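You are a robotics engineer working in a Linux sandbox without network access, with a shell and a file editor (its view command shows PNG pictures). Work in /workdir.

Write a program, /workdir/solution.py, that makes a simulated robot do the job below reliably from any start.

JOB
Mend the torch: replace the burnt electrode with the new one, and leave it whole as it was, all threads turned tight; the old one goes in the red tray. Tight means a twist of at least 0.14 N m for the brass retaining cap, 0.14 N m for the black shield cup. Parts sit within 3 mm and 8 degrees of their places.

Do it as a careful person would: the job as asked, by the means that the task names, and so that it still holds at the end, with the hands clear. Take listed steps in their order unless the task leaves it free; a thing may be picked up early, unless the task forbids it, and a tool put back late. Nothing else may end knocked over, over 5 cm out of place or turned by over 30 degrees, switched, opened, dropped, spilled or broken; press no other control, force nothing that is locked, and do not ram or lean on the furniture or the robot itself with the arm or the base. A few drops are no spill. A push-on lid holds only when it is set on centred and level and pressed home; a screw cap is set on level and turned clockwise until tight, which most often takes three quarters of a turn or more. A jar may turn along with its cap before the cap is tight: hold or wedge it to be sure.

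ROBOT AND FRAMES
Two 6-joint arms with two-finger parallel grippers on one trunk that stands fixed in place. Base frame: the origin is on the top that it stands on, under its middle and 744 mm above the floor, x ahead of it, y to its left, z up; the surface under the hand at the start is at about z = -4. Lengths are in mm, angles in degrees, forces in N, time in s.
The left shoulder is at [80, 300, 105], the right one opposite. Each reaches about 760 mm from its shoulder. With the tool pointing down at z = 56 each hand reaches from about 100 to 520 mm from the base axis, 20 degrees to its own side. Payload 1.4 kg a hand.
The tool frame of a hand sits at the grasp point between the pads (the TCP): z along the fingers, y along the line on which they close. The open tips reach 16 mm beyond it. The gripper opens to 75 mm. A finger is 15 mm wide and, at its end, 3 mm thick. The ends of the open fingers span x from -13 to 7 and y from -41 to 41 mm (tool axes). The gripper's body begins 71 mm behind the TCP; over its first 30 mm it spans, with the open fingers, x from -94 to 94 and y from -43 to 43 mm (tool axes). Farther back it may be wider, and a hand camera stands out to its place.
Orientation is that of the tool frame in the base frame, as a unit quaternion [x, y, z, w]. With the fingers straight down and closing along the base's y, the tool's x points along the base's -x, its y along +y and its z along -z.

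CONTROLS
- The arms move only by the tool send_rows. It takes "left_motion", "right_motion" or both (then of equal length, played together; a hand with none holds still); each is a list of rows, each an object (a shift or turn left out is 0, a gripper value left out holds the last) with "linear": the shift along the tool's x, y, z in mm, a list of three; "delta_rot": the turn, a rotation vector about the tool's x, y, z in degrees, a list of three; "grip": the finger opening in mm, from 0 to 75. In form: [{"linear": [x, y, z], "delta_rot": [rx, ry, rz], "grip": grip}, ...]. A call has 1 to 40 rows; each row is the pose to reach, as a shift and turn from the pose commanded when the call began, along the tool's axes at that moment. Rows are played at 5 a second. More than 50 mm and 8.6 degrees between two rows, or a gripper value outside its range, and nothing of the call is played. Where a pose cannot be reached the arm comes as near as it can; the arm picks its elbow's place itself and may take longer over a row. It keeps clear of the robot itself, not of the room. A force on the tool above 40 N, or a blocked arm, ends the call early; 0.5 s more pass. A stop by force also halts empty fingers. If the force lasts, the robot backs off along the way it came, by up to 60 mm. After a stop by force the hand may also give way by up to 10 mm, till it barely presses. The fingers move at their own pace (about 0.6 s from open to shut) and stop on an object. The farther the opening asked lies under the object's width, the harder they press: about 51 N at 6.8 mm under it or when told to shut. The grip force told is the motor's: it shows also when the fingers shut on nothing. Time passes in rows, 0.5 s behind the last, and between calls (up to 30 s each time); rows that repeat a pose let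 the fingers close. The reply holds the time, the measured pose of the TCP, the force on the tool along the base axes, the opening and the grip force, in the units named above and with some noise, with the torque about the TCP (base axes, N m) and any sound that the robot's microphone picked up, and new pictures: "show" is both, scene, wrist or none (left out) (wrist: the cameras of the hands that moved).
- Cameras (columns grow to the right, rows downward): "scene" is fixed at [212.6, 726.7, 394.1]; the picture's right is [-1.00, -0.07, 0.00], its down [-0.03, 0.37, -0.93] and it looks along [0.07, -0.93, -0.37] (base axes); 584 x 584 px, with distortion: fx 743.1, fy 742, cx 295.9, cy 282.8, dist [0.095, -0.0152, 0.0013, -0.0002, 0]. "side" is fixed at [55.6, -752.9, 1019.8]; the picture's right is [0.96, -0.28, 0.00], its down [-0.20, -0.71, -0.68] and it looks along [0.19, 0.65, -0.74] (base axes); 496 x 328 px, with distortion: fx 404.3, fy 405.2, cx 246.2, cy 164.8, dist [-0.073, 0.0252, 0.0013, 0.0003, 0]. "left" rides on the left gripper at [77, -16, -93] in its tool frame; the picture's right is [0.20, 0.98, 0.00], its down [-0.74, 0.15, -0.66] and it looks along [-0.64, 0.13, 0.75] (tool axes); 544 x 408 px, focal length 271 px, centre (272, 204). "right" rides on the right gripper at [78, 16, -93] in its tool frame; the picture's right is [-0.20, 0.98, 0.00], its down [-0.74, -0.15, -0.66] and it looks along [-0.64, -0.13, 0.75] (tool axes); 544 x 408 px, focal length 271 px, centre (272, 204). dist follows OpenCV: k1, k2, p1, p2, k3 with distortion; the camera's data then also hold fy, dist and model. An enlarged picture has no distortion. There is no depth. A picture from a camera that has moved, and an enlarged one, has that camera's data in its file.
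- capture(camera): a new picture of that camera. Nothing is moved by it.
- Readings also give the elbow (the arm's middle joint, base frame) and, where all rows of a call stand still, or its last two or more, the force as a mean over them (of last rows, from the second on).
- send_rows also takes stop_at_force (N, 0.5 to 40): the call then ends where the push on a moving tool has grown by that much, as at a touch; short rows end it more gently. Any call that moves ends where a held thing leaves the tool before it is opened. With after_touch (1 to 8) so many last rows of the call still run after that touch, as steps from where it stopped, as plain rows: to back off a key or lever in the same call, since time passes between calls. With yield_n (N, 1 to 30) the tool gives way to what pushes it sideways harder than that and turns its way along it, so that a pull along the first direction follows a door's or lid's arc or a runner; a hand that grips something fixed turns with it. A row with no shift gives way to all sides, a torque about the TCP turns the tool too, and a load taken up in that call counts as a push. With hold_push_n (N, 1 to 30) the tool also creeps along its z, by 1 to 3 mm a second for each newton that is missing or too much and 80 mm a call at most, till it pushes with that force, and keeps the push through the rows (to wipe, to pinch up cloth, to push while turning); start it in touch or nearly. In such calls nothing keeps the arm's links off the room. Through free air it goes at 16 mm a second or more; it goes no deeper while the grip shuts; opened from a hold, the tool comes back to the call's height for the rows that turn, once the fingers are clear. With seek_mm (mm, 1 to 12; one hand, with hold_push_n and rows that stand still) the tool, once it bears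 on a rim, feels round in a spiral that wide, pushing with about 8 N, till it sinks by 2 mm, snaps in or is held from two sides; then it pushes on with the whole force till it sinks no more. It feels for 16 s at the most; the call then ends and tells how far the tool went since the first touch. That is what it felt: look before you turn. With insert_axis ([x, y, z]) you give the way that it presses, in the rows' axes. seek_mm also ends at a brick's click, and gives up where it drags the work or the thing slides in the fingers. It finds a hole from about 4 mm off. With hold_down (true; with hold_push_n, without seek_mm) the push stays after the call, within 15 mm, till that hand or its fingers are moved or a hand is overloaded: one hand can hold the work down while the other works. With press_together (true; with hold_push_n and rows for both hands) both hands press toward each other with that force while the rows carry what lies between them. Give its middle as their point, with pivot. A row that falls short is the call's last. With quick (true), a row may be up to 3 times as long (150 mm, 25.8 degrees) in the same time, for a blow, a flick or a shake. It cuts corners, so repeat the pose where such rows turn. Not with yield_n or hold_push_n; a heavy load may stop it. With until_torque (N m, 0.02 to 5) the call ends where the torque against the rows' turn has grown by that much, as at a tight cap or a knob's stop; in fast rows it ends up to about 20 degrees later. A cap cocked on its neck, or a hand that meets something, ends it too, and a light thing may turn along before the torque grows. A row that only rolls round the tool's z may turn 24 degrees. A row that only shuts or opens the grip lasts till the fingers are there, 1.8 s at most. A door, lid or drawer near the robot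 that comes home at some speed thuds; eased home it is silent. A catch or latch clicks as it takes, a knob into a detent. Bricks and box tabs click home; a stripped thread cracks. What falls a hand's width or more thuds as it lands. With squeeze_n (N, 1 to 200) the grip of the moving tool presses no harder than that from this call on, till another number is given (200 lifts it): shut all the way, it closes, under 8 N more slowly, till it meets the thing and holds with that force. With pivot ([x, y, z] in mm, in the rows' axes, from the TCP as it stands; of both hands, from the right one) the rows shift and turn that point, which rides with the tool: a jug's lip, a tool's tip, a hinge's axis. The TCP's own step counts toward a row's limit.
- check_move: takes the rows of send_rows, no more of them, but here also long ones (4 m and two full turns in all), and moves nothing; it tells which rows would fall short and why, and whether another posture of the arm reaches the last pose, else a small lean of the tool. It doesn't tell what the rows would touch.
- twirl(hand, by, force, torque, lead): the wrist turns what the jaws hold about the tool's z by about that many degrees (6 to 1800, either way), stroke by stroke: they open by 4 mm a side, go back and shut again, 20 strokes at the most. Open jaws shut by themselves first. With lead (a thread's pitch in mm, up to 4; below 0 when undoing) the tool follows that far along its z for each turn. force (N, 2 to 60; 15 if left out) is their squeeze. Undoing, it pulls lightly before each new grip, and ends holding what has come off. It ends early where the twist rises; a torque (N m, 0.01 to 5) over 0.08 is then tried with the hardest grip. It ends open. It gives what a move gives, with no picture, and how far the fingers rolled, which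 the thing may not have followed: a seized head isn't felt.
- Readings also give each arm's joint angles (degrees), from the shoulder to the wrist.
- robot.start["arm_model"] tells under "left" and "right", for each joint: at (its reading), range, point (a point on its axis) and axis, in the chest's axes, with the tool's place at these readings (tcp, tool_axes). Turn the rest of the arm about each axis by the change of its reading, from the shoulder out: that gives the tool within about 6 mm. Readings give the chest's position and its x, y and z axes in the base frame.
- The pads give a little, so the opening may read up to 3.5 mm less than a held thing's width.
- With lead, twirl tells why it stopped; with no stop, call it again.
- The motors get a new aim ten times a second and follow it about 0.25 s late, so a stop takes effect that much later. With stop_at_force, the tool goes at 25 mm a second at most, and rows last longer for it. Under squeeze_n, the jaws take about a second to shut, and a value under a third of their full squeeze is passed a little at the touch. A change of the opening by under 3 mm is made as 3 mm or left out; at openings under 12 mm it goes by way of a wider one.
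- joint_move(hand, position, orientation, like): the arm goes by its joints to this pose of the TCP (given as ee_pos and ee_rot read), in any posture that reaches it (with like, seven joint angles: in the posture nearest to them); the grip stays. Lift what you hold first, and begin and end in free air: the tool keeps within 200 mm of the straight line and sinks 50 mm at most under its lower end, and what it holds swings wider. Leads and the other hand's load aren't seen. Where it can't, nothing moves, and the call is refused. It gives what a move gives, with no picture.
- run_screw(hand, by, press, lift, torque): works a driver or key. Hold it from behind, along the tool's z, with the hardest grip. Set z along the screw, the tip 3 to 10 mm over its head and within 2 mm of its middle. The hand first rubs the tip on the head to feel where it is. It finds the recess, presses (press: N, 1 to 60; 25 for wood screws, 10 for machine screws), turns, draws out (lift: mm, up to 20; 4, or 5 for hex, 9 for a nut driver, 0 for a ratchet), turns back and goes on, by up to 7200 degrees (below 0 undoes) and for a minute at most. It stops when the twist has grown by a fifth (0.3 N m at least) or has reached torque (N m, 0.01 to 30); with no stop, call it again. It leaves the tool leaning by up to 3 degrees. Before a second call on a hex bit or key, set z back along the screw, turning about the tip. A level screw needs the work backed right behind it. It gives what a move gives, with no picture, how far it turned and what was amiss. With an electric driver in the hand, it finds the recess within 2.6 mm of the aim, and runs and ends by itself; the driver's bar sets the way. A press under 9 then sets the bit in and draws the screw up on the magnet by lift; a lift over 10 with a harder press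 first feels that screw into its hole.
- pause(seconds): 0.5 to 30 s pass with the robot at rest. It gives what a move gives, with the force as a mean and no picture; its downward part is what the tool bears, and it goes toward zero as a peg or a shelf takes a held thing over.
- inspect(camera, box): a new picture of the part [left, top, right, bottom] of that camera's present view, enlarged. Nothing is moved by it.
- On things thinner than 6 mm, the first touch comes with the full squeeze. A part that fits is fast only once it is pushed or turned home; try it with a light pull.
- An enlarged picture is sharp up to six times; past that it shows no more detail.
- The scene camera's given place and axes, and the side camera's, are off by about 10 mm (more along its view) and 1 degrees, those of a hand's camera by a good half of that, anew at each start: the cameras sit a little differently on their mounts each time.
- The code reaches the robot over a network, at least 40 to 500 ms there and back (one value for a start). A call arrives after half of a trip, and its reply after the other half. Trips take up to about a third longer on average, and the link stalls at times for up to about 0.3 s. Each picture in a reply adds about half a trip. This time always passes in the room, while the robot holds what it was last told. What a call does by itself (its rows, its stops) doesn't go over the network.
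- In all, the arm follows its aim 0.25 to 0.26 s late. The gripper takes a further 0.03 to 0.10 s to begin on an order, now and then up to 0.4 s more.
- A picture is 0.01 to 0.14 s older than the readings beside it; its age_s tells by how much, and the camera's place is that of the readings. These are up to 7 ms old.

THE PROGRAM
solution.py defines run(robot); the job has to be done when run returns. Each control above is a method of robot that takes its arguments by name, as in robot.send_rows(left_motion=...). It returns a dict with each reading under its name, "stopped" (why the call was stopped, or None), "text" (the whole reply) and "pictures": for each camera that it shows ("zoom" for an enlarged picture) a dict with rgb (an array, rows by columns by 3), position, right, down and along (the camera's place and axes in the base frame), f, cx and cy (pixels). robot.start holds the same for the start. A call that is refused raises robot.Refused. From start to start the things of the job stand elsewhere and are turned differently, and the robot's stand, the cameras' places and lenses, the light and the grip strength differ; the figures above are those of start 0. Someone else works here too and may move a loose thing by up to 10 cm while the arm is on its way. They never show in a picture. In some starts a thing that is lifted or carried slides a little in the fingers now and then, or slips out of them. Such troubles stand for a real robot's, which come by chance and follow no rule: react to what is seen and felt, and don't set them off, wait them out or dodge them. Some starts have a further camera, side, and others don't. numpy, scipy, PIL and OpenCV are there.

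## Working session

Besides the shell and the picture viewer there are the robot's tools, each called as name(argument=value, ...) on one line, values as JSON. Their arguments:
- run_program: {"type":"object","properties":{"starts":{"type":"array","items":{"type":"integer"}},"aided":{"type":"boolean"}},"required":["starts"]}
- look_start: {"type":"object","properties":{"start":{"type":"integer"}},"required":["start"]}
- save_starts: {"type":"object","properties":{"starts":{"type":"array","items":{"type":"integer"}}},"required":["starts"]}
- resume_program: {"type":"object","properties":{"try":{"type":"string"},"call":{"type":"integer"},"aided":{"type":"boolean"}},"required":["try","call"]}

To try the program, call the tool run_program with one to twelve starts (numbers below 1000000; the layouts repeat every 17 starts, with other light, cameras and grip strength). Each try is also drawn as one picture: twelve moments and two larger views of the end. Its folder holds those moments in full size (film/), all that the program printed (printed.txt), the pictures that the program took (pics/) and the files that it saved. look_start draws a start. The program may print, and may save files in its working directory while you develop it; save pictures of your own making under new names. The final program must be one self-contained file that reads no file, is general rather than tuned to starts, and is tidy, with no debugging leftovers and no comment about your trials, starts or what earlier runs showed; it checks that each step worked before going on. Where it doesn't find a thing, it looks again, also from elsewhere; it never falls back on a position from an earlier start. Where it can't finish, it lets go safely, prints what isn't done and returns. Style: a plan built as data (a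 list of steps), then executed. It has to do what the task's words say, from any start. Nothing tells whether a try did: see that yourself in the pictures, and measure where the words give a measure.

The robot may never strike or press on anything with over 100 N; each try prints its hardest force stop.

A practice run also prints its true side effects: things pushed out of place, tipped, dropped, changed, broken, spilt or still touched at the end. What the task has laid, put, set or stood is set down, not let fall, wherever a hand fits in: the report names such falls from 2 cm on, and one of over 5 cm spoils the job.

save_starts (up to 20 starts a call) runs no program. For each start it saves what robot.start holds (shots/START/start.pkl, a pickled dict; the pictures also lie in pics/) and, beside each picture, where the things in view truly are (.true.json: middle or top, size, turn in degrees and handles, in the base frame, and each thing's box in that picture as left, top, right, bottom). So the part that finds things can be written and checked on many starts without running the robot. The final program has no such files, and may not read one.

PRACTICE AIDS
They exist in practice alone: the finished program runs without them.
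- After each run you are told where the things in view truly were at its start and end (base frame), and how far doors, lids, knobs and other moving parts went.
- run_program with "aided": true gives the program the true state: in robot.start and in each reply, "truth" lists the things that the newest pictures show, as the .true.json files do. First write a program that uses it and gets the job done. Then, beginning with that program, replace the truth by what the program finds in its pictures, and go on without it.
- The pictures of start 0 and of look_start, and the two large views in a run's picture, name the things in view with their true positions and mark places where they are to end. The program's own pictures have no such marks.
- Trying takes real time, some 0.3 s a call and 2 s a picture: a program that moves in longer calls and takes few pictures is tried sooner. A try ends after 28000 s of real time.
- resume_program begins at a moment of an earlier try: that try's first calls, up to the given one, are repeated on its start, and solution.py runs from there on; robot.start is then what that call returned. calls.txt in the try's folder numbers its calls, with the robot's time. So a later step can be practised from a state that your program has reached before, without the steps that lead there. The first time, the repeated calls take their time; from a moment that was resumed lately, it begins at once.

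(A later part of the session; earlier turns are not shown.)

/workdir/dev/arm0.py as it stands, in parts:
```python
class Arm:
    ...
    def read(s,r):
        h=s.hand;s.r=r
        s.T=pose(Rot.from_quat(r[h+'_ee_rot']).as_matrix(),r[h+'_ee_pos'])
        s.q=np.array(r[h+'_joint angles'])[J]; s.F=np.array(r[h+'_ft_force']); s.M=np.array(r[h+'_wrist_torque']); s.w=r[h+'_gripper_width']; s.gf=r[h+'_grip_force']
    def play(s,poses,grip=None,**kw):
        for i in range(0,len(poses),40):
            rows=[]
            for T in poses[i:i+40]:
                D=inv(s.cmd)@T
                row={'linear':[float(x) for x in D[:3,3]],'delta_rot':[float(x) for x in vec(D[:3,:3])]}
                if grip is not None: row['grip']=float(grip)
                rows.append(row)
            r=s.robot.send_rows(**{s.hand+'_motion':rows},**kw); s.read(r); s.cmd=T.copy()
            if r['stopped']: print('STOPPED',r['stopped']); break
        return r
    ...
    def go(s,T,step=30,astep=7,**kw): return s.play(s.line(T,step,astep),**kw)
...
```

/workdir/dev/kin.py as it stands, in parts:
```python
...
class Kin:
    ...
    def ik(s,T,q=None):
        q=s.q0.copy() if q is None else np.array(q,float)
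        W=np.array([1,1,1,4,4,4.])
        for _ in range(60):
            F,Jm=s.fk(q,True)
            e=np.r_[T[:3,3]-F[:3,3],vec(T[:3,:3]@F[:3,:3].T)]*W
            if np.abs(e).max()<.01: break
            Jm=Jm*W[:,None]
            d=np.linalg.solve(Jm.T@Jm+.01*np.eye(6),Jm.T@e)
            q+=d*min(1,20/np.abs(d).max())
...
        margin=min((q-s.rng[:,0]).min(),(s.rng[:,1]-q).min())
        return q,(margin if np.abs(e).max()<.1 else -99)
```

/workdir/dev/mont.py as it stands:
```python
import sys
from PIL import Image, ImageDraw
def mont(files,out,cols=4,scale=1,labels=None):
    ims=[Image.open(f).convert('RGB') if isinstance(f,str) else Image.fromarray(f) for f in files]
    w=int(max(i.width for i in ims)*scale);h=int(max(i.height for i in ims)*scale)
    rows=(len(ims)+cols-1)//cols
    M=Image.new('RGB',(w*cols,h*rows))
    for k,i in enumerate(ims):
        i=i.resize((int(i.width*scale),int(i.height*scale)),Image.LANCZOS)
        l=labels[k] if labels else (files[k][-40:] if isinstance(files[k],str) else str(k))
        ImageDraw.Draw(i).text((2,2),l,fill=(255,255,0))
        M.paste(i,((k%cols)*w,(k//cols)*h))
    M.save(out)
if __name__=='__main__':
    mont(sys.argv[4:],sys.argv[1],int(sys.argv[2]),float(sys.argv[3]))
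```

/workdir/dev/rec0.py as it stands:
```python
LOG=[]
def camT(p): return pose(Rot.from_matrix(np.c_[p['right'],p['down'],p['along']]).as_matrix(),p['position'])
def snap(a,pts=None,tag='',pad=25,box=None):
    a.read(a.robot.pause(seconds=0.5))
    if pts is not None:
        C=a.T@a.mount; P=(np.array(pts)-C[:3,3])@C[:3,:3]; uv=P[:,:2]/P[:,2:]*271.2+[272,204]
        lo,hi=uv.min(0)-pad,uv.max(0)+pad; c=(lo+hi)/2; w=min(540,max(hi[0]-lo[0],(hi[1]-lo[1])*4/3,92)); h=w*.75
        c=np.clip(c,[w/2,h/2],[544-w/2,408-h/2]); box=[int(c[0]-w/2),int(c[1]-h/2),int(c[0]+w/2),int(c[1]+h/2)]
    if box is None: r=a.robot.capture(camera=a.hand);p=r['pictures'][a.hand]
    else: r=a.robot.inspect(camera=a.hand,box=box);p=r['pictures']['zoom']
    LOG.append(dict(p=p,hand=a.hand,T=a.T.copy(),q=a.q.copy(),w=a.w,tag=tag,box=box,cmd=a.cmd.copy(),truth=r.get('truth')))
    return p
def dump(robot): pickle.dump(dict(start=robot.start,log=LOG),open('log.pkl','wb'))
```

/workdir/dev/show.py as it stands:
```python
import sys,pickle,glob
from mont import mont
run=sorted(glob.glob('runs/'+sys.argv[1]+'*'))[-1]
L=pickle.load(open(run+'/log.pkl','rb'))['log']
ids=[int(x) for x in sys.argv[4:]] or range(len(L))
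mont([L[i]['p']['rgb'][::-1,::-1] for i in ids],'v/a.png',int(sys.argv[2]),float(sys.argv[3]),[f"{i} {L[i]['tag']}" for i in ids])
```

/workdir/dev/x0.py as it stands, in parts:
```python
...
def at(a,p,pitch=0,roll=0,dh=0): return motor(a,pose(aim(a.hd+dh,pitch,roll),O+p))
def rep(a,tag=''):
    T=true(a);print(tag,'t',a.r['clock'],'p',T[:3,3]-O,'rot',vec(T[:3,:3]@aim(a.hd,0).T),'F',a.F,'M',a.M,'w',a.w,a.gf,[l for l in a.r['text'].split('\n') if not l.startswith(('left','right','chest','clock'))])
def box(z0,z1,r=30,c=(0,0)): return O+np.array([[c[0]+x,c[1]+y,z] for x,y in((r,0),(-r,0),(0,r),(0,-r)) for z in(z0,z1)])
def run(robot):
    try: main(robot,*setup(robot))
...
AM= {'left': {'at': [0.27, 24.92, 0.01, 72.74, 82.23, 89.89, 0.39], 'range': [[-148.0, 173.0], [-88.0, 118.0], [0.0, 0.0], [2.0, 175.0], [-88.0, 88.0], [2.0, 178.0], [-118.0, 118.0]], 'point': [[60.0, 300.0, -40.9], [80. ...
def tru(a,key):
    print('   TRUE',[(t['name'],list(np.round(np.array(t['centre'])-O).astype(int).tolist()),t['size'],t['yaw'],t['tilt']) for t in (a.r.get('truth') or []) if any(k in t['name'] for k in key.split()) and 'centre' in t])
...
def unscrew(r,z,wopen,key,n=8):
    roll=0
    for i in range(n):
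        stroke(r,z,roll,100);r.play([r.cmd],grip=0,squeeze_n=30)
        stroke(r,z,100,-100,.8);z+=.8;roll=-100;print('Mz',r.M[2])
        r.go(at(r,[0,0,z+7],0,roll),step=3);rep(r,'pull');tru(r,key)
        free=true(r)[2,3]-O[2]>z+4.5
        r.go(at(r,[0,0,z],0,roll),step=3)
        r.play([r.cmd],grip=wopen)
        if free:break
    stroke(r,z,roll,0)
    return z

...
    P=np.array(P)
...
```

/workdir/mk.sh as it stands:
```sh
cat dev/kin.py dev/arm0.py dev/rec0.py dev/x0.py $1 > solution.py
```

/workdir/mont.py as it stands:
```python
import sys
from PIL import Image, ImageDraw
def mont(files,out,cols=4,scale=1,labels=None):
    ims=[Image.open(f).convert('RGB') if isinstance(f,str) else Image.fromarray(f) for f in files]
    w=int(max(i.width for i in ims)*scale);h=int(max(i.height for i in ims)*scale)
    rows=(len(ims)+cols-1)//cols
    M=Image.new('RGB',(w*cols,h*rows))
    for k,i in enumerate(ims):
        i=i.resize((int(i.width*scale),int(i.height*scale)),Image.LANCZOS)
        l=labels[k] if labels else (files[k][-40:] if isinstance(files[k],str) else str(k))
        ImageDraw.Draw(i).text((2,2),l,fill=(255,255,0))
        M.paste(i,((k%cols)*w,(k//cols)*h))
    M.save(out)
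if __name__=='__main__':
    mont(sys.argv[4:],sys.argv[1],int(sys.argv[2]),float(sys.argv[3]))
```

run_program(starts=[10], aided=true)

```text
start 10: the program ran to its end; ended at 152 s after 67 calls; force stops 0; side effects: none; picture: runs/006_start10/film.png
truly, at the start (base frame, mm): new electrode middle [160.0, -95.0, 12.0], turned -61.0 degrees; black shield cup middle [243.0, -10.0, 88.0], turned -86.0 degrees; red tray top [234.0, 139.0, -4.0], turned -86.0 degrees; blue inlet guide middle [277.0, 325.0, 10.0], turned -176.0 degrees; brass outlet guide middle [217.0, 326.0, 10.0], turned 4.0 degrees; red tray middle [234.0, 139.0, 4.0], turned -86.0 degrees; feed drive leaflet middle [482.0, 546.0, 125.0], turned -86.0 degrees; torch leaflet middle [516.0, -31.0, 125.0], turned -86.0 degrees; yellow axle cap middle [125.0, 353.0, 0.0], turned 94.0 degrees; black roll knob middle [112.0, 547.0, 4.0], turned 94.0 degrees
truly, at the end (base frame, mm): copper torch nozzle middle [243.0, -10.0, 105.0], turned -86.0 degrees; brass retaining cap middle [243.0, -10.0, 87.0], turned -86.0 degrees; black shield cup middle [199.0, -141.0, 26.0], turned 31.0 degrees; red tray top [234.0, 139.0, -4.0], turned -86.0 degrees; red tray middle [234.0, 139.0, 4.0], turned -86.0 degrees; brass outlet guide middle [217.0, 326.0, 10.0], turned 4.0 degrees; blue inlet guide middle [277.0, 325.0, 10.0], turned -176.0 degrees; yellow axle cap middle [125.0, 353.0, 0.0], turned 94.0 degrees; torch leaflet middle [516.0, -31.0, 125.0], turned -86.0 degrees; red pivot cap middle [121.0, 412.0, 0.0], turned 94.0 degrees; pressure roller middle [117.0, 477.0, -2.0], turned -86.0 degrees
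48.0, 68.0], 32.0, 0)]
lift t 125.6 p [ -1.2   -0.69 109.33] rot [ 16.63 -10.45   0.09] F [-1.1 -2.5 -2.4] M [ 0.05 -0.02 -0.01] w 46.9 27.1 ["right joints allow a turn about the tool's z of: [130.0, -110.0]"]
   TRUE [('black shield cup', [1, 0, 110], [48.0, 48.0, 68.0], 32.0, 0)]
lift t 127.5 p [  0.22   0.29 129.17] rot [ 16.7  -10.53   0.09] F [ 0.  -0.7 -1.1] M [ 0.   -0.01 -0.03] w 46.9 27.1 ["right joints allow a turn about the tool's z of: [130.0, -110.0]"]
   TRUE [('black shield cup', [2, 1, 129], [48.0, 48.0, 68.0], 32.0, 0)]
lift t 129.3 p [ -1.18  -0.66 153.66] rot [ 16.54 -10.39   0.09] F [-1.6 -2.3 -3.1] M [0.06 0.03 0.06] w 46.9 26.5 ["right joints allow a turn about the tool's z of: [130.0, -110.0]"]
   TRUE [('black shield cup', [0, -1, 154], [48.0, 48.0, 68.0], 32.0, 0)]
lift t 131.1 p [  0.49  -0.39 179.22] rot [ 16.77 -10.6   -0.01] F [-1.8 -2.  -3.1] M [ 0.03 -0.01  0.04] w 46.9 27.3 ["right joints allow a turn about the tool's z of: [130.0, -110.0]"]
   TRUE [('black shield cup', [1, 0, 180], [48.0, 48.0, 68.0], 32.0, 0)]
low t 138.4 p [ -50.6  -132.36   44.93] rot [ 16.84 -10.21  -0.26] F [-0.3  0.1  0.6] M [-0.05  0.04 -0.04] w 46.9 27.3 ["right joints allow a turn about the tool's z of: [140.0, -110.0]"]
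   TRUE [('black shield cup', [-43, -131, 46], [48.0, 48.0, 68.0], 32.0, 1)]
down t 140.4 p [ -50.78 -131.47   33.1 ] rot [ 16.86 -10.18  -0.06] F [-1.6  0.  12. ] M [-0.26 -0.1  -0.07] w 46.9 27.7 ["right joints allow a turn about the tool's z of: [140.0, -110.0]"]
   TRUE [('black shield cup', [-43, -130, 34], [48.0, 48.0, 68.0], 31.0, 0)]
   TRUE [('black shield cup', [-43, -130, 34], [48.0, 48.0, 68.0], 31.0, 0)]
   TRUE [('new electrode', [-82, -84, 20], [13.0, 13.0, 40.0], -61.0, 0), ('copper torch nozzle', [1, 1, 113], [22.0, 22.0, 25.0], -86.0, 0), ('brass retaining cap', [1, 1, 95], [34.0, 34.0, 39.0], -86.0, 0), ('black shield cup', [-43, -130, 34], [48.0, 48.0, 68.0], 31.0, 0)]
[[-0.37605848038045997, -0.9038862916556368, 0.2038862209443297, 241.10469482282937], [-0.8394217712949121, 0.42550411283773143, 0.3381084734730654, 5.065579746185108], [-0.3923660398276721, -0.04399797398967701, -0.9187562620601577, 166.86297391311336], [0.0, 0.0, 0.0, 1.0]] [[-0.3808803588487714, 0.8575531563013166, 0.3457350667214439, 175.59374614166836], [0.5928829362773393, 0.5134416555163314, -0.6203768937120481, 100.30388433358007], [-0.7095209483266804, -0.03130895236667948, -0.7039884753227921, 106.99774983480438], [0.0, 0.0, 0.0, 1.0]]
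```

```bash
cd /workdir; sed 's/\["right joints.*//' runs/006_start10/printed.txt | head -n -8| cut -c1-200; python3 dev/show.py 006 3 0.9; tail -1 runs/006_start10/calls.txt
```

```text
over t 11.3 p [-1.6  -0.35 95.81] rot [ 0.17  0.02 -0.21] F [0.5 2.2 0.9] M [-0.03 -0.03 -0.01] w 75.0 0.1 
shut t 17.1 p [-2.24 -1.57 94.66] rot [ -0.54   0.02 -99.71] F [0.7 1.7 1.1] M [-0.09  0.04 -0.04] w 45.7 26.5 
LIMIT [ 67.56  16.03  93.1   67.61  90.5  270.14]
LIMIT [ 67.58  14.7   94.8   67.24  90.5  262.17]
turned t 23.0 p [-1.21 -1.67 95.42] rot [-0.22  0.37 99.39] F [-1.4 -4.2 -1.4] M [ 0.48 -0.24 -0.08] w 45.7 26.2 
   TRUE [('black shield cup', [1, 1, 97], [48.0, 48.0, 68.0], 113.0, 0)]
pull t 24.4 p [-1.26 -1.84 97.23] rot [ 0.32  0.99 99.18] F [  0.7  -5.  -15.5] M [ 0.48 -0.35  0.02] w 45.8 26.0 
   TRUE [('black shield cup', [1, 1, 97], [48.0, 48.0, 68.0], 113.0, 0)]
LIMIT [  53.31   18.62   89.69   68.43   90.51 -296.11]
LIMIT [  53.02   17.33   91.4    68.01   90.51 -288.4 ]
LIMIT [  52.85   16.01   93.12   67.61   90.51 -280.56]
LIMIT [  52.83   14.67   94.83   67.24   90.51 -272.58]
shut t 34.8 p [-1.66 -1.78 94.75] rot [ -0.87  -0.04 -99.81] F [-1.7 -2.1  0.8] M [ 0.09 -0.05  0.02] w 46.9 26.0 
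LIMIT [ 67.56  16.01  92.95  67.78  90.5  270.14]
LIMIT [ 67.58  14.67  94.65  67.42  90.5  262.17]
turned t 40.7 p [-1.58 -1.04 96.96] rot [-0.16  0.15 99.79] F [0.7 1.7 2.6] M [-0.09  0.06 -0.04] w 46.8 27.0 
   TRUE [('black shield cup', [1, 1, 98], [48.0, 48.0, 68.0], -47.0, 0)]
pull t 42.1 p [-2.14 -1.59 97.92] rot [ 0.08  0.57 99.69] F [  0.9  -5.6 -16.9] M [ 0.23 -0.17  0.  ] w 46.8 26.8 
   TRUE [('black shield cup', [1, 1, 98], [48.0, 48.0, 68.0], -47.0, 0)]
LIMIT [  53.31   18.6    89.53   68.61   90.51 -296.11]
LIMIT [  53.02   17.31   91.24   68.19   90.51 -288.4 ]
LIMIT [  52.85   15.98   92.97   67.79   90.51 -280.56]
LIMIT [  52.83   14.65   94.67   67.42   90.51 -272.58]
shut t 52.4 p [-1.84 -1.54 97.44] rot [ -0.29  -0.05 -99.71] F [1.  0.7 1.2] M [-0.07  0.12 -0.01] w 46.7 25.6 
LIMIT [ 67.56  15.99  92.79  67.96  90.5  270.14]
LIMIT [ 67.58  14.65  94.49  67.59  90.5  262.17]
turned t 58.3 p [-0.71 -2.02 97.6 ] rot [-0.22  0.37 98.89] F [-2.   0.3  2.7] M [ 0.43 -0.24 -0.09] w 46.6 27.5 
   TRUE [('black shield cup', [1, 1, 99], [48.0, 48.0, 68.0], 151.0, 0)]
pull t 59.7 p [-2.19 -1.02 99.33] rot [ 0.41  0.66 99.48] F [  1.   -4.4 -12.7] M [ 0.28 -0.18 -0.03] w 46.6 27.2 
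   TRUE [('black shield cup', [1, 1, 99], [48.0, 48.0, 68.0], 151.0, 0)]
LIMIT [  53.31   18.59   89.37   68.79   90.51 -296.11]
LIMIT [  53.02   17.29   91.08   68.37   90.51 -288.4 ]
LIMIT [  52.85   15.96   92.81   67.96   90.51 -280.56]
LIMIT [  52.83   14.63   94.52   67.59   90.51 -272.58]
shut t 70.0 p [-1.68 -2.26 96.22] rot [ -0.74  -0.13 -99.71] F [0.2 0.4 0.5] M [-0.07  0.04 -0.01] w 45.9 25.2 
LIMIT [ 67.56  15.97  92.63  68.14  90.5  270.14]
LIMIT [ 67.58  14.63  94.33  67.77  90.5  262.17]
turned t 75.9 p [-0.94 -1.79 97.72] rot [ 0.17  0.24 99.69] F [0.6 2.7 1.1] M [ 0.    0.02 -0.04] w 45.7 26.2 
   TRUE [('black shield cup', [1, 1, 100], [48.0, 48.0, 68.0], -7.0, 0)]
pull t 77.3 p [-1.54 -1.72 98.7 ] rot [ 0.47  0.91 99.58] F [ -0.1  -6.6 -18.4] M [ 0.35 -0.3  -0.02] w 45.8 26.2 
   TRUE [('black shield cup', [1, 1, 100], [48.0, 48.0, 68.0], -7.0, 0)]
LIMIT [  53.31   18.57   89.21   68.96   90.51 -296.11]
LIMIT [  53.02   17.27   90.93   68.54   90.51 -288.4 ]
LIMIT [  52.85   15.94   92.66   68.14   90.51 -280.56]
LIMIT [  52.83   14.61   94.36   67.77   90.51 -272.58]
shut t 87.9 p [-1.09 -2.46 97.97] rot [ -0.74  -0.13 -99.71] F [0.4 1.3 3.7] M [-0.09  0.04  0.  ] w 46.9 26.4 
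LIMIT [ 67.56  15.95  92.47  68.31  90.5  270.14]
LIMIT [ 67.58  14.61  94.18  67.95  90.5  262.17]
turned t 93.7 p [-1.96 -1.92 98.99] rot [ 0.    0.43 99.29] F [-2.  -3.1 -1.8] M [ 0.51 -0.17 -0.07] w 46.8 27.1 
   TRUE [('black shield cup', [1, 1, 101], [48.0, 48.0, 68.0], -167.0, 0)]
pull t 95.2 p [ -2.27  -1.2  100.15] rot [ 0.51  1.16 99.48] F [  0.2  -4.9 -16.4] M [ 0.28 -0.17 -0.04] w 46.8 27.2 
   TRUE [('black shield cup', [1, 1, 101], [48.0, 48.0, 68.0], -166.0, 0)]
LIMIT [  53.31   18.55   89.05   69.14   90.51 -296.11]
LIMIT [  53.02   17.25   90.77   68.72   90.51 -288.4 ]
LIMIT [  52.85   15.92   92.5    68.32   90.51 -280.56]
LIMIT [  52.83   14.59   94.21   67.95   90.51 -272.58]
shut t 105.5 p [-2.51 -0.99 99.7 ] rot [ -0.42   0.04 -99.91] F [0.3 1.3 1.4] M [-0.23  0.13  0.05] w 46.7 26.5 
LIMIT [ 67.56  15.93  92.32  68.49  90.5  270.14]
LIMIT [ 67.58  14.59  94.02  68.13  90.5  262.17]
turned t 111.4 p [ -0.31  -1.05 100.3 ] rot [-0.72  0.47 99.79] F [ 0.4 -0.2  0.5] M [ 0.04 -0.01  0.02] w 46.7 26.7 
   TRUE [('black shield cup', [2, 1, 101], [48.0, 48.0, 68.0], 33.0, 1)]
pull t 112.8 p [  0.15  -0.08 106.39] rot [-0.43  0.31 99.89] F [-0.2  0.  -1.5] M [ 0.04 -0.04 -0.02] w 46.7 26.0 
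   TRUE [('black shield cup', [2, 3, 107], [48.0, 48.0, 68.0], 33.0, 1)]
shut t 122.4 p [ -0.58  -0.82 100.24] rot [ 16.79 -10.57  -0.01] F [ 0.3  0.  -0.5] M [0.01 0.   0.  ] w 46.9 27.1 
   TRUE [('black shield cup', [1, 1, 101], [48.0, 48.0, 68.0], 32.0, 0)]
lift t 125.6 p [ -1.2   -0.69 109.33] rot [ 16.63 -10.45   0.09] F [-1.1 -2.5 -2.4] M [ 0.05 -0.02 -0.01] w 46.9 27.1 
   TRUE [('black shield cup', [1, 0, 110], [48.0, 48.0, 68.0], 32.0, 0)]
lift t 127.5 p [  0.22   0.29 129.17] rot [ 16.7  -10.53   0.09] F [ 0.  -0.7 -1.1] M [ 0.   -0.01 -0.03] w 46.9 27.1 
   TRUE [('black shield cup', [2, 1, 129], [48.0, 48.0, 68.0], 32.0, 0)]
lift t 129.3 p [ -1.18  -0.66 153.66] rot [ 16.54 -10.39   0.09] F [-1.6 -2.3 -3.1] M [0.06 0.03 0.06] w 46.9 26.5 
   TRUE [('black shield cup', [0, -1, 154], [48.0, 48.0, 68.0], 32.0, 0)]
lift t 131.1 p [  0.49  -0.39 179.22] rot [ 16.77 -10.6   -0.01] F [-1.8 -2.  -3.1] M [ 0.03 -0.01  0.04] w 46.9 27.3 
67 152.0 s pause
```

View /workdir/v/a.png

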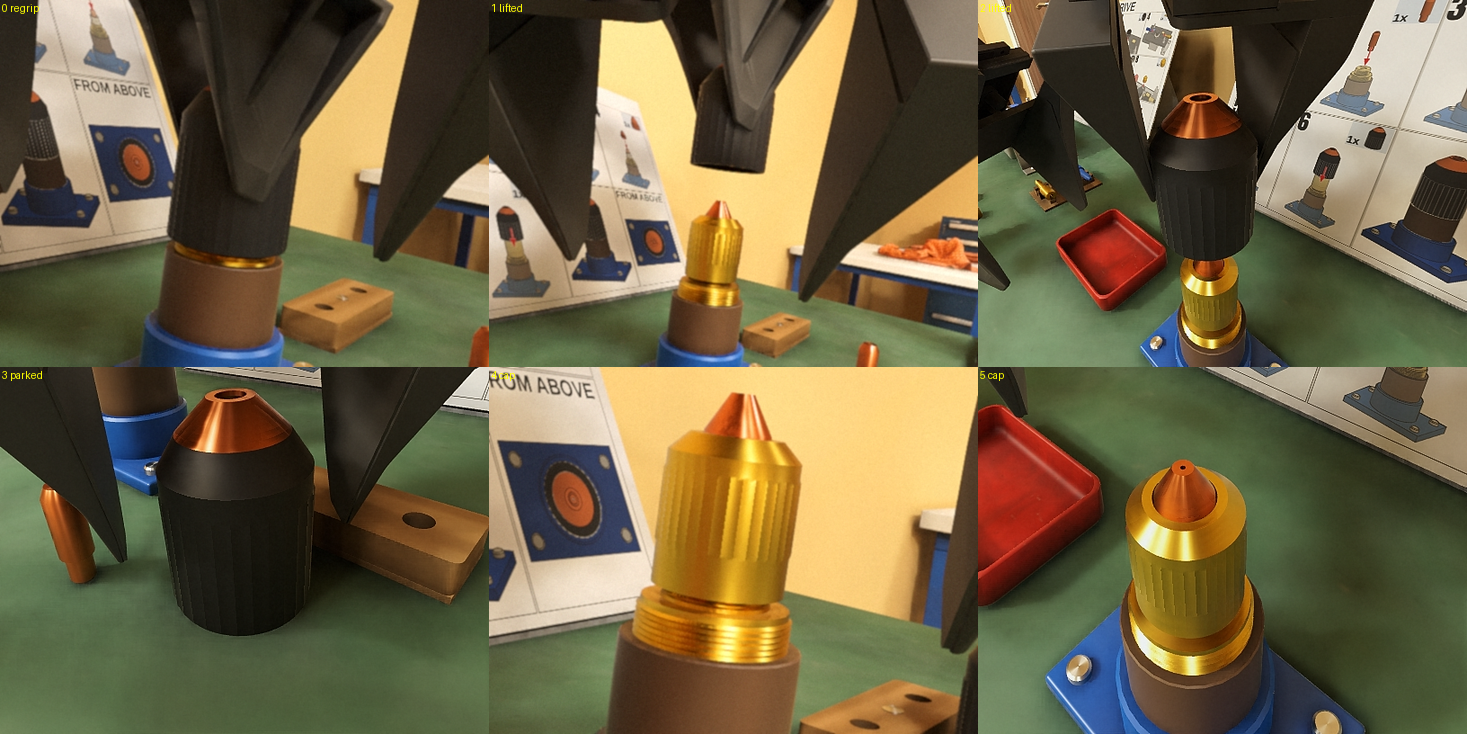

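```bash
cd /workdir; python3 - <<'E'
s=open('dev/kin.py').read()
s=s.replace("        margin=min(","        q=(q+180)%360-180\n        margin=min(")
open('dev/kin.py','w').write(s)
s=open('dev/x0.py').read()
s=s.replace("('left_','right_','chest','clock')","('left','right','chest','clock')").replace("squeeze_n=30);rep(r,'shut')","squeeze_n=30)").replace("rep(r,'turned');tru(r,key)","print('Mz',r.M[2])")
s=s.replace("    finally: dump(robot)","    finally: dump(robot);print(' '*1500)")
s+='''
def carry(r,l,z,zfoot,lift,P,key,wopen,sq=20,pitch=20):
    P=np.array(P)
    r.go(at(r,[0,0,z],pitch),step=10);r.play([r.cmd],grip=0,squeeze_n=sq);rep(r,'shut');snap(l,box(60,135),'grip',pad=5)
    for d in [10,lift]:
        r.go(at(r,[0,0,z+d],pitch),step=5);rep(r,'lift');tru(r,key)
    snap(r,box(60,z+lift+15,20),'lifted',pad=5)
    r.go(at(r,P+[0,0,z+lift],pitch));r.go(at(r,P+[0,0,z-zfoot+12],pitch))
    r.go(at(r,P+[0,0,z-zfoot-2],pitch),step=3);rep(r,'down')
    r.play([r.cmd],grip=wopen);snap(r,box(0,40,22,P),'parked',pad=5);r.read(r.robot.pause(seconds=.5));tru(r,key)
    r.go(at(r,P+[0,0,170],20));r.go(at(r,[0,0,150],20),grip=60)
    snap(l,box(55,130,22),'rest',pad=5);snap(r,box(55,130,22),'rest',pad=5);r.read(r.robot.pause(seconds=.5));tru(r,'retain nozzle ring burnt')
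'''
open('dev/x0.py','w').write(s)
E
cat > dev/e3.py <<'E'
def main(robot,l,r):
    r.go(at(r,[0,0,150],3),grip=54)
    r.go(at(r,[0,0,100]),step=15);rep(r,'over')
    z=unscrew(r,100,54,'retain')
    carry(r,l,z-3,z-24.5,60,[-100,0,0],'retain nozzle',60)
    carry(r,l,113,100.5,40,[-95,60,0],'nozzle ring',50,12)
E
sh mk.sh dev/e3.py
```

```text
(no output)
```

resume_program(try="006_start10", call=67, aided=true)

```text
start 10: the program ran to its end; ended at 323 s after 83 calls; force stops 1, the hardest at 48 N; side effects: none; picture: runs/007_start10/film.png
truly, at the start (base frame, mm): new electrode middle [160.0, -95.0, 12.0], turned -61.0 degrees; black shield cup middle [243.0, -10.0, 88.0], turned -86.0 degrees; red tray top [234.0, 139.0, -4.0], turned -86.0 degrees; blue inlet guide middle [277.0, 325.0, 10.0], turned -176.0 degrees; brass outlet guide middle [217.0, 326.0, 10.0], turned 4.0 degrees; red tray middle [234.0, 139.0, 4.0], turned -86.0 degrees; feed drive leaflet middle [482.0, 546.0, 125.0], turned -86.0 degrees; torch leaflet middle [516.0, -31.0, 125.0], turned -86.0 degrees; yellow axle cap middle [125.0, 353.0, 0.0], turned 94.0 degrees; black roll knob middle [112.0, 547.0, 4.0], turned 94.0 degrees
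truly, at the end (base frame, mm): cream swirl ring middle [243.0, -10.0, 84.0], turned -86.0 degrees; copper torch nozzle middle [244.0, -10.0, 105.0], turned -86.0 degrees; brass retaining cap middle [163.0, -96.0, 9.0], turned 107.0 degrees; black shield cup middle [199.0, -141.0, 26.0], turned 32.0 degrees; red tray top [234.0, 139.0, -4.0], turned -86.0 degrees; red tray middle [234.0, 139.0, 4.0], turned -86.0 degrees; blue inlet guide middle [277.0, 325.0, 10.0], turned -176.0 degrees; yellow axle cap middle [125.0, 353.0, 0.0], turned 94.0 degrees; torch leaflet middle [516.0, -31.0, 125.0], turned -86.0 degrees; black roll knob middle [112.0, 547.0, 4.0], turned 94.0 degrees
.52] F [-0.4  0.7 -0.4] M [-0.01  0.01  0.04] w 0.0 0.1 ['stops so far: 1, the hardest at 48 N']
lift t 302.6 p [  1.73  -2.22 206.65] rot [ 19.96 -12.48  -2.52] F [ 0.7 -0.7 -2.1] M [ 0.02  0.01 -0.03] w 0.0 0.1 ['stops so far: 1, the hardest at 48 N']
   TRUE [('cream swirl ring', [1, 1, 92], [21.0, 21.0, 16.0], -86.0, 0), ('copper torch nozzle', [2, 1, 113], [22.0, 22.0, 25.0], -86.0, 0)]
lift t 304.6 p [  2.38  -2.46 238.21] rot [ 20.02 -12.57  -2.52] F [-1.4 -2.1 -2.8] M [0.03 0.01 0.03] w 0.0 0.0 ['stops so far: 1, the hardest at 48 N']
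   TRUE [('cream swirl ring', [1, 1, 92], [21.0, 21.0, 16.0], -86.0, 0), ('copper torch nozzle', [2, 1, 113], [22.0, 22.0, 25.0], -86.0, 0)]
down t 310.3 p [-82.9   55.61 238.74] rot [ 20.35 -12.41  -2.29] F [ 0.3 -1.1 -0.6] M [-0.01  0.03  0.  ] w 0.0 0.0 ['stops so far: 1, the hardest at 48 N']
   TRUE []
   TRUE [('cream swirl ring', [1, 1, 92], [21.0, 21.0, 16.0], -86.0, 0), ('copper torch nozzle', [2, 1, 113], [22.0, 22.0, 25.0], -86.0, 0)]
```

```bash
cd /workdir; ls runs; cat runs/007*/printed.txt | cut -c1-330; python3 dev/show.py 007 4 0.8 0 1 2 3 4 5 6 7 8 9; tail -1 runs/007*/calls.txt
```

```text
002_start12
003_start12
004_start10
004_start3
005_start10
006_start10
007_start10
over t 155.1 p [  0.11  -0.56 102.14] rot [ 0.37 -0.23 -0.31] F [-0.6  0.9  0.5] M [0.01 0.03 0.02] w 53.9 0.0 []
Mz -0.06
pull t 167.8 p [ -1.41  -1.44 102.78] rot [-0.14  0.51 98.99] F [  1.8  -5.  -17. ] M [ 0.31 -0.23  0.  ] w 33.0 27.7 []
   TRUE []
Mz -0.05
pull t 185.4 p [ -1.18  -1.62 105.56] rot [ 0.    0.43 99.19] F [  0.7  -4.6 -12.9] M [ 0.24 -0.12  0.  ] w 33.8 25.5 []
   TRUE []
Mz -0.04
pull t 203.2 p [ -1.95  -1.21 106.48] rot [ 0.14  0.35 99.19] F [  1.6  -3.6 -12.9] M [ 0.21 -0.07  0.02] w 33.6 26.9 []
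   TRUE []
Mz -0.03
pull t 221.2 p [ -1.19  -1.65 105.81] rot [-0.31  0.69 98.99] F [  1.2  -1.  -12.3] M [ 0.17 -0.18 -0.02] w 33.1 26.5 []
   TRUE []
Mz -0.03
pull t 238.9 p [ -1.81  -1.63 107.89] rot [ 0.41  0.66 99.08] F [ -0.4  -4.8 -12.7] M [ 0.27 -0.12 -0.03] w 33.8 27.5 []
   TRUE []
Mz 0.01
pull t 257.0 p [ -1.03  -0.57 111.29] rot [-0.23  0.01 99.49] F [-0.5 -1.8 -2.1] M [0.03 0.02 0.03] w 33.7 26.2 []
   TRUE []
shut t 266.9 p [ -0.97  -0.9  102.85] rot [ 16.77 -11.17  -0.53] F [-0.2  0.8  0.4] M [-0.01 -0.04  0.03] w 34.0 16.3 []
lift t 270.7 p [ -0.52  -0.96 111.77] rot [ 16.74 -10.65  -0.64] F [-0.6 -0.5 -2.1] M [ 0.04 -0.05 -0.01] w 34.0 16.2 []
   TRUE [('brass retaining cap', [1, 1, 107], [34.0, 34.0, 39.0], 32.0, 0)]
lift t 273.6 p [ -0.3   -0.61 161.25] rot [ 16.99 -10.81  -0.64] F [-0.1 -1.4 -2.4] M [ 0.03 -0.03  0.02] w 34.0 16.4 []
   TRUE [('brass retaining cap', [1, 0, 156], [34.0, 34.0, 39.0], 32.0, 0)]
STOPPED stopped in row 4 (right hand): the force on the tool passed its limit at 48 N (the readings are from after the stop) (hand on the other arm); the commanded pose is now the measured one
down t 280.4 p [-87.75  10.8  110.98] rot [ 21.24 -14.76  -4.24] F [  3.  -14.2  16.4] M [2.16 0.34 0.07] w 33.9 16.6 ['stops so far: 1, the hardest at 48 N']
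   TRUE []
   TRUE [('cream swirl ring', [1, 1, 92], [21.0, 21.0, 16.0], -86.0, 0), ('copper torch nozzle', [2, 1, 113], [22.0, 22.0, 25.0], -86.0, 0)]
shut t 299.4 p [  2.12  -1.62 197.  ] rot [ 19.96 -12.48  -2.52] F [-0.4  0.7 -0.4] M [-0.01  0.01  0.04] w 0.0 0.1 ['stops so far: 1, the hardest at 48 N']
lift t 302.6 p [  1.73  -2.22 206.65] rot [ 19.96 -12.48  -2.52] F [ 0.7 -0.7 -2.1] M [ 0.02  0.01 -0.03] w 0.0 0.1 ['stops so far: 1, the hardest at 48 N']
   TRUE [('cream swirl ring', [1, 1, 92], [21.0, 21.0, 16.0], -86.0, 0), ('copper torch nozzle', [2, 1, 113], [22.0, 22.0, 25.0], -86.0, 0)]
lift t 304.6 p [  2.38  -2.46 238.21] rot [ 20.02 -12.57  -2.52] F [-1.4 -2.1 -2.8] M [0.03 0.01 0.03] w 0.0 0.0 ['stops so far: 1, the hardest at 48 N']
   TRUE [('cream swirl ring', [1, 1, 92], [21.0, 21.0, 16.0], -86.0, 0), ('copper torch nozzle', [2, 1, 113], [22.0, 22.0, 25.0], -86.0, 0)]
down t 310.3 p [-82.9   55.61 238.74] rot [ 20.35 -12.41  -2.29] F [ 0.3 -1.1 -0.6] M [-0.01  0.03  0.  ] w 0.0 0.0 ['stops so far: 1, the hardest at 48 N']
   TRUE []
   TRUE [('cream swirl ring', [1, 1, 92], [21.0, 21.0, 16.0], -86.0, 0), ('copper torch nozzle', [2, 1, 113], [22.0, 22.0, 25.0], -86.0, 0)]
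                                                                                                                                                                                                                                                                                                                                          
150 322.6 s pause
```

View /workdir/v/a.png

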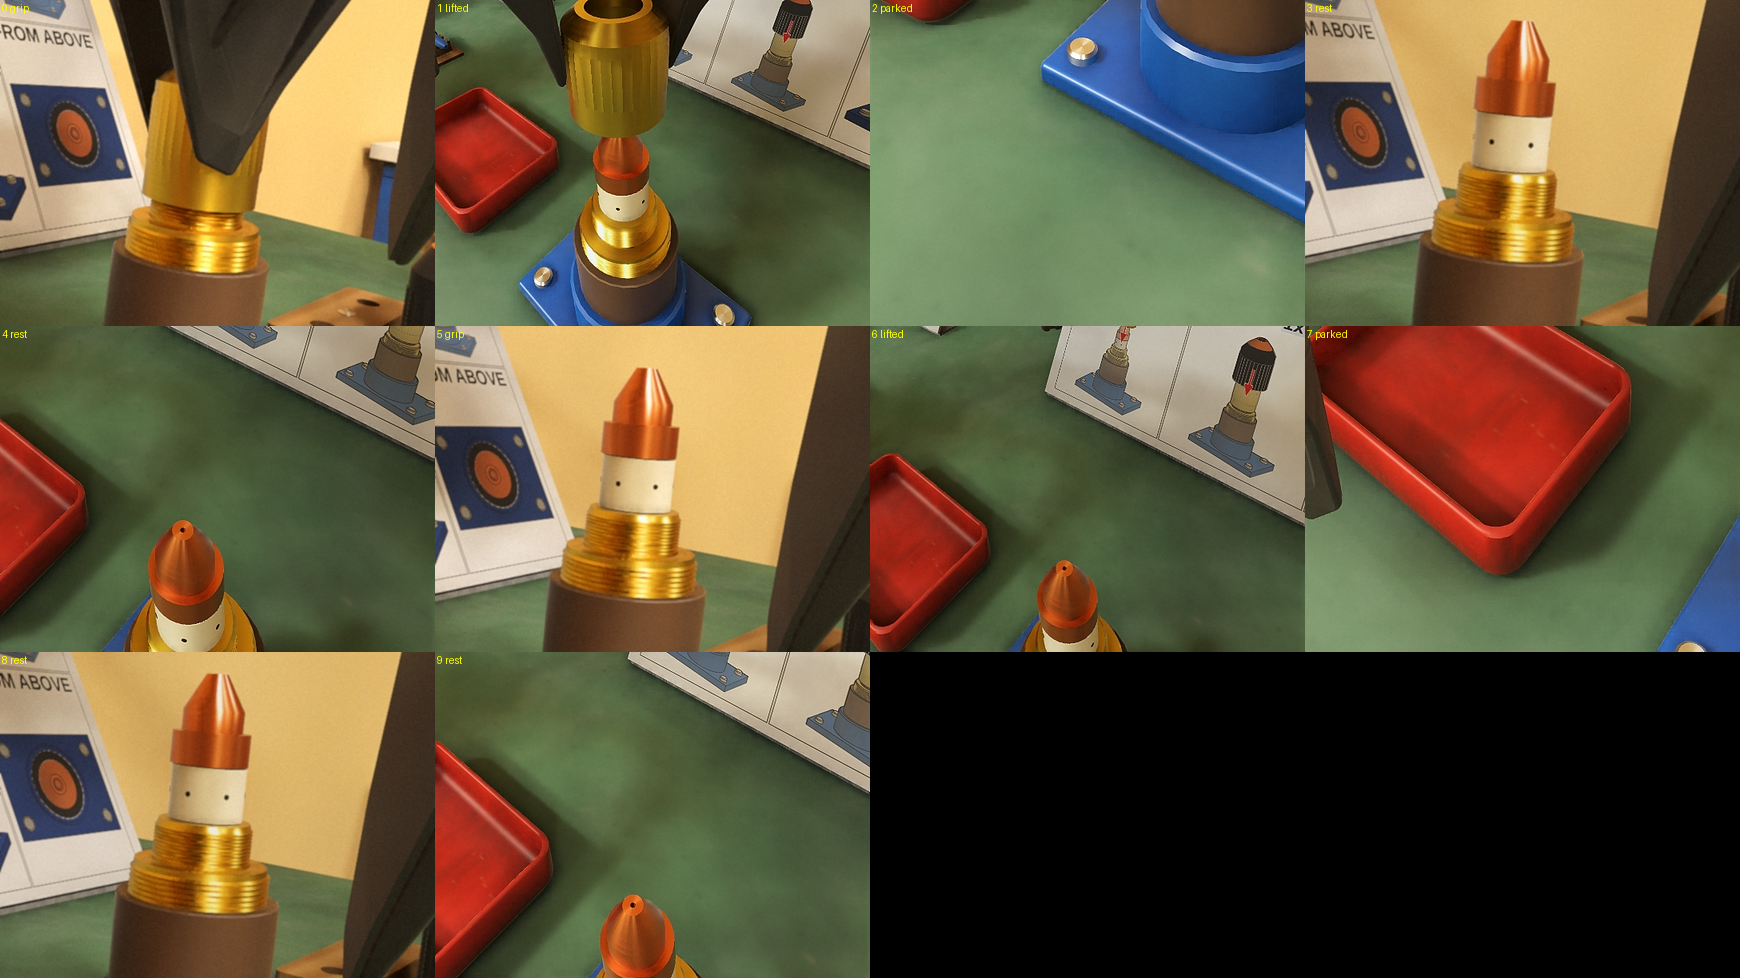

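```bash
cd /workdir; grep -E ' 27[0-9]\.' runs/007_start10/calls.txt; sed -i "s/print('STOPPED',r\['stopped'\]); break/print('STOPPED',r['stopped']); s.cmd=s.T.copy(); break/" dev/arm0.py
cat > dev/e3.py <<'E'
def main(robot,l,r):
    l.go(at(l,[-20,150,110],45,0,-20))
    P=np.array([-120,-30,0]);z=102;zfoot=80.5
    r.go(at(r,P+[0,0,160],20));r.go(at(r,P+[0,0,z-zfoot+12],20))
    r.go(at(r,P+[0,0,z-zfoot-1],20),step=3);rep(r,'down')
    r.play([r.cmd],grip=55);snap(r,box(0,40,22,P),'parked',pad=5)
    r.go(at(r,P+[0,0,160],20));r.go(at(r,[0,0,150],20),grip=45)
    carry(r,l,114,100.5,40,[-85,10,0],'nozzle ring',45,12)
    carry(r,l,101,84.5,50,[-60,55,0],'burnt ring',45,12)
    r.go(at(r,[0,0,108],20),step=10,grip=40);r.play([r.cmd],grip=0,squeeze_n=20);rep(r,'shut')
    for d in [3,6,10,20,35]:
        r.go(at(r,[0,0,108+d],20),step=3);rep(r,'lift');tru(r,'burnt')
    snap(l,box(65,160,22),'out',pad=5);snap(r,box(65,160,22),'out',pad=5)
    r.go(at(r,r.u*25+[0,0,150],10));snap(r,box(62,85,22),'hole',pad=5)
E
sh mk.sh dev/e3.py
```

```text
111 270.7 s send_rows
112 273.6 s send_rows
113 274.9 s pause
114 275.2 s inspect
115 277.0 s send_rows
116 278.6 s send_rows
```

resume_program(try="007_start10", call=113, aided=true)

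```text
start 10: the program ran to its end; ended at 367 s after 67 calls; force stops 0; side effects: none; picture: runs/008_start10/film.png
truly, at the start (base frame, mm): new electrode middle [160.0, -95.0, 12.0], turned -61.0 degrees; black shield cup middle [243.0, -10.0, 88.0], turned -86.0 degrees; red tray top [234.0, 139.0, -4.0], turned -86.0 degrees; blue inlet guide middle [277.0, 325.0, 10.0], turned -176.0 degrees; brass outlet guide middle [217.0, 326.0, 10.0], turned 4.0 degrees; red tray middle [234.0, 139.0, 4.0], turned -86.0 degrees; feed drive leaflet middle [482.0, 546.0, 125.0], turned -86.0 degrees; torch leaflet middle [516.0, -31.0, 125.0], turned -86.0 degrees; yellow axle cap middle [125.0, 353.0, 0.0], turned 94.0 degrees; black roll knob middle [112.0, 547.0, 4.0], turned 94.0 degrees
truly, at the end (base frame, mm): new electrode middle [160.0, -95.0, 12.0], turned -61.0 degrees; cream swirl ring middle [186.0, 76.0, 0.0], turned -68.0 degrees; copper torch nozzle middle [160.0, -2.0, 5.0], turned -86.0 degrees; brass retaining cap middle [125.0, -43.0, 12.0], turned 34.0 degrees; black shield cup middle [199.0, -141.0, 26.0], turned 31.0 degrees; burnt electrode middle [244.0, -11.0, 84.0], turned -85.0 degrees; red tray top [234.0, 139.0, -4.0], turned -86.0 degrees; red tray middle [234.0, 139.0, 4.0], turned -86.0 degrees; brass outlet guide middle [217.0, 326.0, 10.0], turned 4.0 degrees; blue inlet guide middle [277.0, 325.0, 10.0], turned -176.0 degrees; yellow axle cap middle [125.0, 353.0, 0.0], turned 94.0 degrees; torch leaflet middle [516.0, -31.0, 125.0], turned -86.0 degrees; red pivot cap middle [121.0, 412.0, 0.0], turned 94.0 degrees; pressure roller middle [117.0, 477.0, -2.0], turned -86.0 degrees; black roll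 knob middle [112.0, 547.0, 4.0], turned 94.0 degrees
0.2 0.2] M [ 0.    0.   -0.01] w 0.0 0.1 []
lift t 354.0 p [  0.66  -0.09 156.89] rot [ 16.59 -10.88   0.53] F [ 0.  -0.9 -1. ] M [ 0.   -0.04 -0.03] w 0.0 0.1 []
   TRUE [('burnt electrode', [2, 0, 92], [13.0, 13.0, 40.0], -85.0, 0)]
lift t 355.2 p [  1.26  -0.27 159.59] rot [ 16.67 -10.94   0.43] F [ 0.2 -0.4 -2.5] M [ 0.02  0.01 -0.03] w 0.0 0.1 []
   TRUE [('burnt electrode', [2, 0, 92], [13.0, 13.0, 40.0], -85.0, 0)]
lift t 356.4 p [  1.3   -0.2  163.03] rot [ 16.67 -10.94   0.43] F [-0.4  0.  -0.8] M [-0.03  0.   -0.01] w 0.0 0.0 []
   TRUE [('burnt electrode', [2, 0, 92], [13.0, 13.0, 40.0], -85.0, 0)]
lift t 358.0 p [  0.31   0.48 172.77] rot [ 16.6  -10.86   0.63] F [-1.3 -1.6 -0.6] M [ 0.01  0.01 -0.03] w 0.0 0.0 []
   TRUE [('burnt electrode', [2, 0, 92], [13.0, 13.0, 40.0], -85.0, 0)]
lift t 359.8 p [  0.35  -0.04 188.97] rot [ 16.73 -10.85   0.55] F [-1.3 -1.4 -1.5] M [ 0.   -0.02  0.01] w 0.0 0.0 []
   TRUE [('burnt electrode', [2, 0, 92], [13.0, 13.0, 40.0], -85.0, 0)]
```

```bash
cd /workdir; cat runs/008*/printed.txt | sed 's/rot \[[^]]*\]//' | cut -c1-230; python3 dev/show.py 008 4 0.8 0 1 2 3 4 5 6 7 8 9 10 11 12 13; tail -1 runs/008*/calls.txt
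```

```text
down t 281.8 p [-120.33  -31.28   24.08]  F [-1.1 -2.6  9.1] M [-0.05  0.09  0.02] w 34.1 16.7 []
shut t 292.7 p [ -0.23  -0.8  114.72]  F [ 1.  -0.9  0.7] M [-0.05 -0.03  0.01] w 21.1 14.0 []
lift t 295.9 p [  0.59  -0.61 125.27]  F [-0.4 -0.5 -1.3] M [0.03 0.01 0.02] w 21.1 13.4 []
   TRUE [('cream swirl ring', [2, 0, 92], [21.0, 21.0, 16.0], -87.0, 0), ('copper torch nozzle', [2, 0, 123], [22.0, 22.0, 25.0], -87.0, 0)]
lift t 297.9 p [  0.09   0.27 156.57]  F [-1.6 -1.5 -1. ] M [ 0.   -0.05 -0.07] w 21.1 13.7 []
   TRUE [('cream swirl ring', [2, 0, 92], [21.0, 21.0, 16.0], -87.0, 0), ('copper torch nozzle', [1, 0, 154], [22.0, 22.0, 25.0], -87.0, 0)]
down t 304.8 p [-85.22   8.95  14.72]  F [-1.2 -0.9  6.4] M [-0.03 -0.02  0.  ] w 21.1 14.0 []
   TRUE [('copper torch nozzle', [-82, 9, 13], [22.0, 22.0, 25.0], -86.0, 0)]
   TRUE [('cream swirl ring', [2, 0, 92], [21.0, 21.0, 16.0], -87.0, 0), ('copper torch nozzle', [-82, 9, 13], [22.0, 22.0, 25.0], -86.0, 0), ('brass retaining cap', [-117, -32, 20], [34.0, 34.0, 39.0], 34.0, 0), ('burnt electrode
shut t 323.3 p [  0.68  -0.78 102.49]  F [-0.2 -0.3  0.7] M [-0.02  0.02  0.  ] w 20.2 11.9 []
lift t 326.5 p [ -0.06   0.28 110.73]  F [-0.2 -0.6 -1. ] M [0.   0.04 0.  ] w 20.2 11.9 []
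   TRUE [('cream swirl ring', [2, 1, 101], [21.0, 21.0, 16.0], -87.0, 0), ('burnt electrode', [2, 0, 92], [13.0, 13.0, 40.0], -85.0, 0)]
lift t 329.1 p [ -0.67   0.58 152.68]  F [-0.4 -1.5 -1. ] M [0.   0.   0.07] w 20.2 11.9 []
   TRUE [('cream swirl ring', [1, 0, 143], [21.0, 21.0, 16.0], -87.0, 0), ('burnt electrode', [2, 0, 92], [13.0, 13.0, 40.0], -85.0, 0)]
down t 335.2 p [-55.11  81.07  83.16]  F [ -4.8 -19.4  28.6] M [ 3.29 -0.45  0.38] w 20.1 11.3 []
   TRUE [('cream swirl ring', [-56, 87, 8], [21.0, 21.0, 16.0], -68.0, 0)]
   TRUE [('copper torch nozzle', [-82, 9, 13], [22.0, 22.0, 25.0], -86.0, 0), ('brass retaining cap', [-117, -32, 20], [34.0, 34.0, 39.0], 34.0, 0), ('burnt electrode', [2, 0, 92], [13.0, 13.0, 40.0], -85.0, 0)]
shut t 352.7 p [  0.92   0.46 154.77]  F [0.1 0.2 0.2] M [ 0.    0.   -0.01] w 0.0 0.1 []
lift t 354.0 p [  0.66  -0.09 156.89]  F [ 0.  -0.9 -1. ] M [ 0.   -0.04 -0.03] w 0.0 0.1 []
   TRUE [('burnt electrode', [2, 0, 92], [13.0, 13.0, 40.0], -85.0, 0)]
lift t 355.2 p [  1.26  -0.27 159.59]  F [ 0.2 -0.4 -2.5] M [ 0.02  0.01 -0.03] w 0.0 0.1 []
   TRUE [('burnt electrode', [2, 0, 92], [13.0, 13.0, 40.0], -85.0, 0)]
lift t 356.4 p [  1.3   -0.2  163.03]  F [-0.4  0.  -0.8] M [-0.03  0.   -0.01] w 0.0 0.0 []
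   TRUE [('burnt electrode', [2, 0, 92], [13.0, 13.0, 40.0], -85.0, 0)]
lift t 358.0 p [  0.31   0.48 172.77]  F [-1.3 -1.6 -0.6] M [ 0.01  0.01 -0.03] w 0.0 0.0 []
   TRUE [('burnt electrode', [2, 0, 92], [13.0, 13.0, 40.0], -85.0, 0)]
lift t 359.8 p [  0.35  -0.04 188.97]  F [-1.3 -1.4 -1.5] M [ 0.   -0.02  0.01] w 0.0 0.0 []
   TRUE [('burnt electrode', [2, 0, 92], [13.0, 13.0, 40.0], -85.0, 0)]
                                                                                                                                                                                                                                      
180 366.3 s inspect
```

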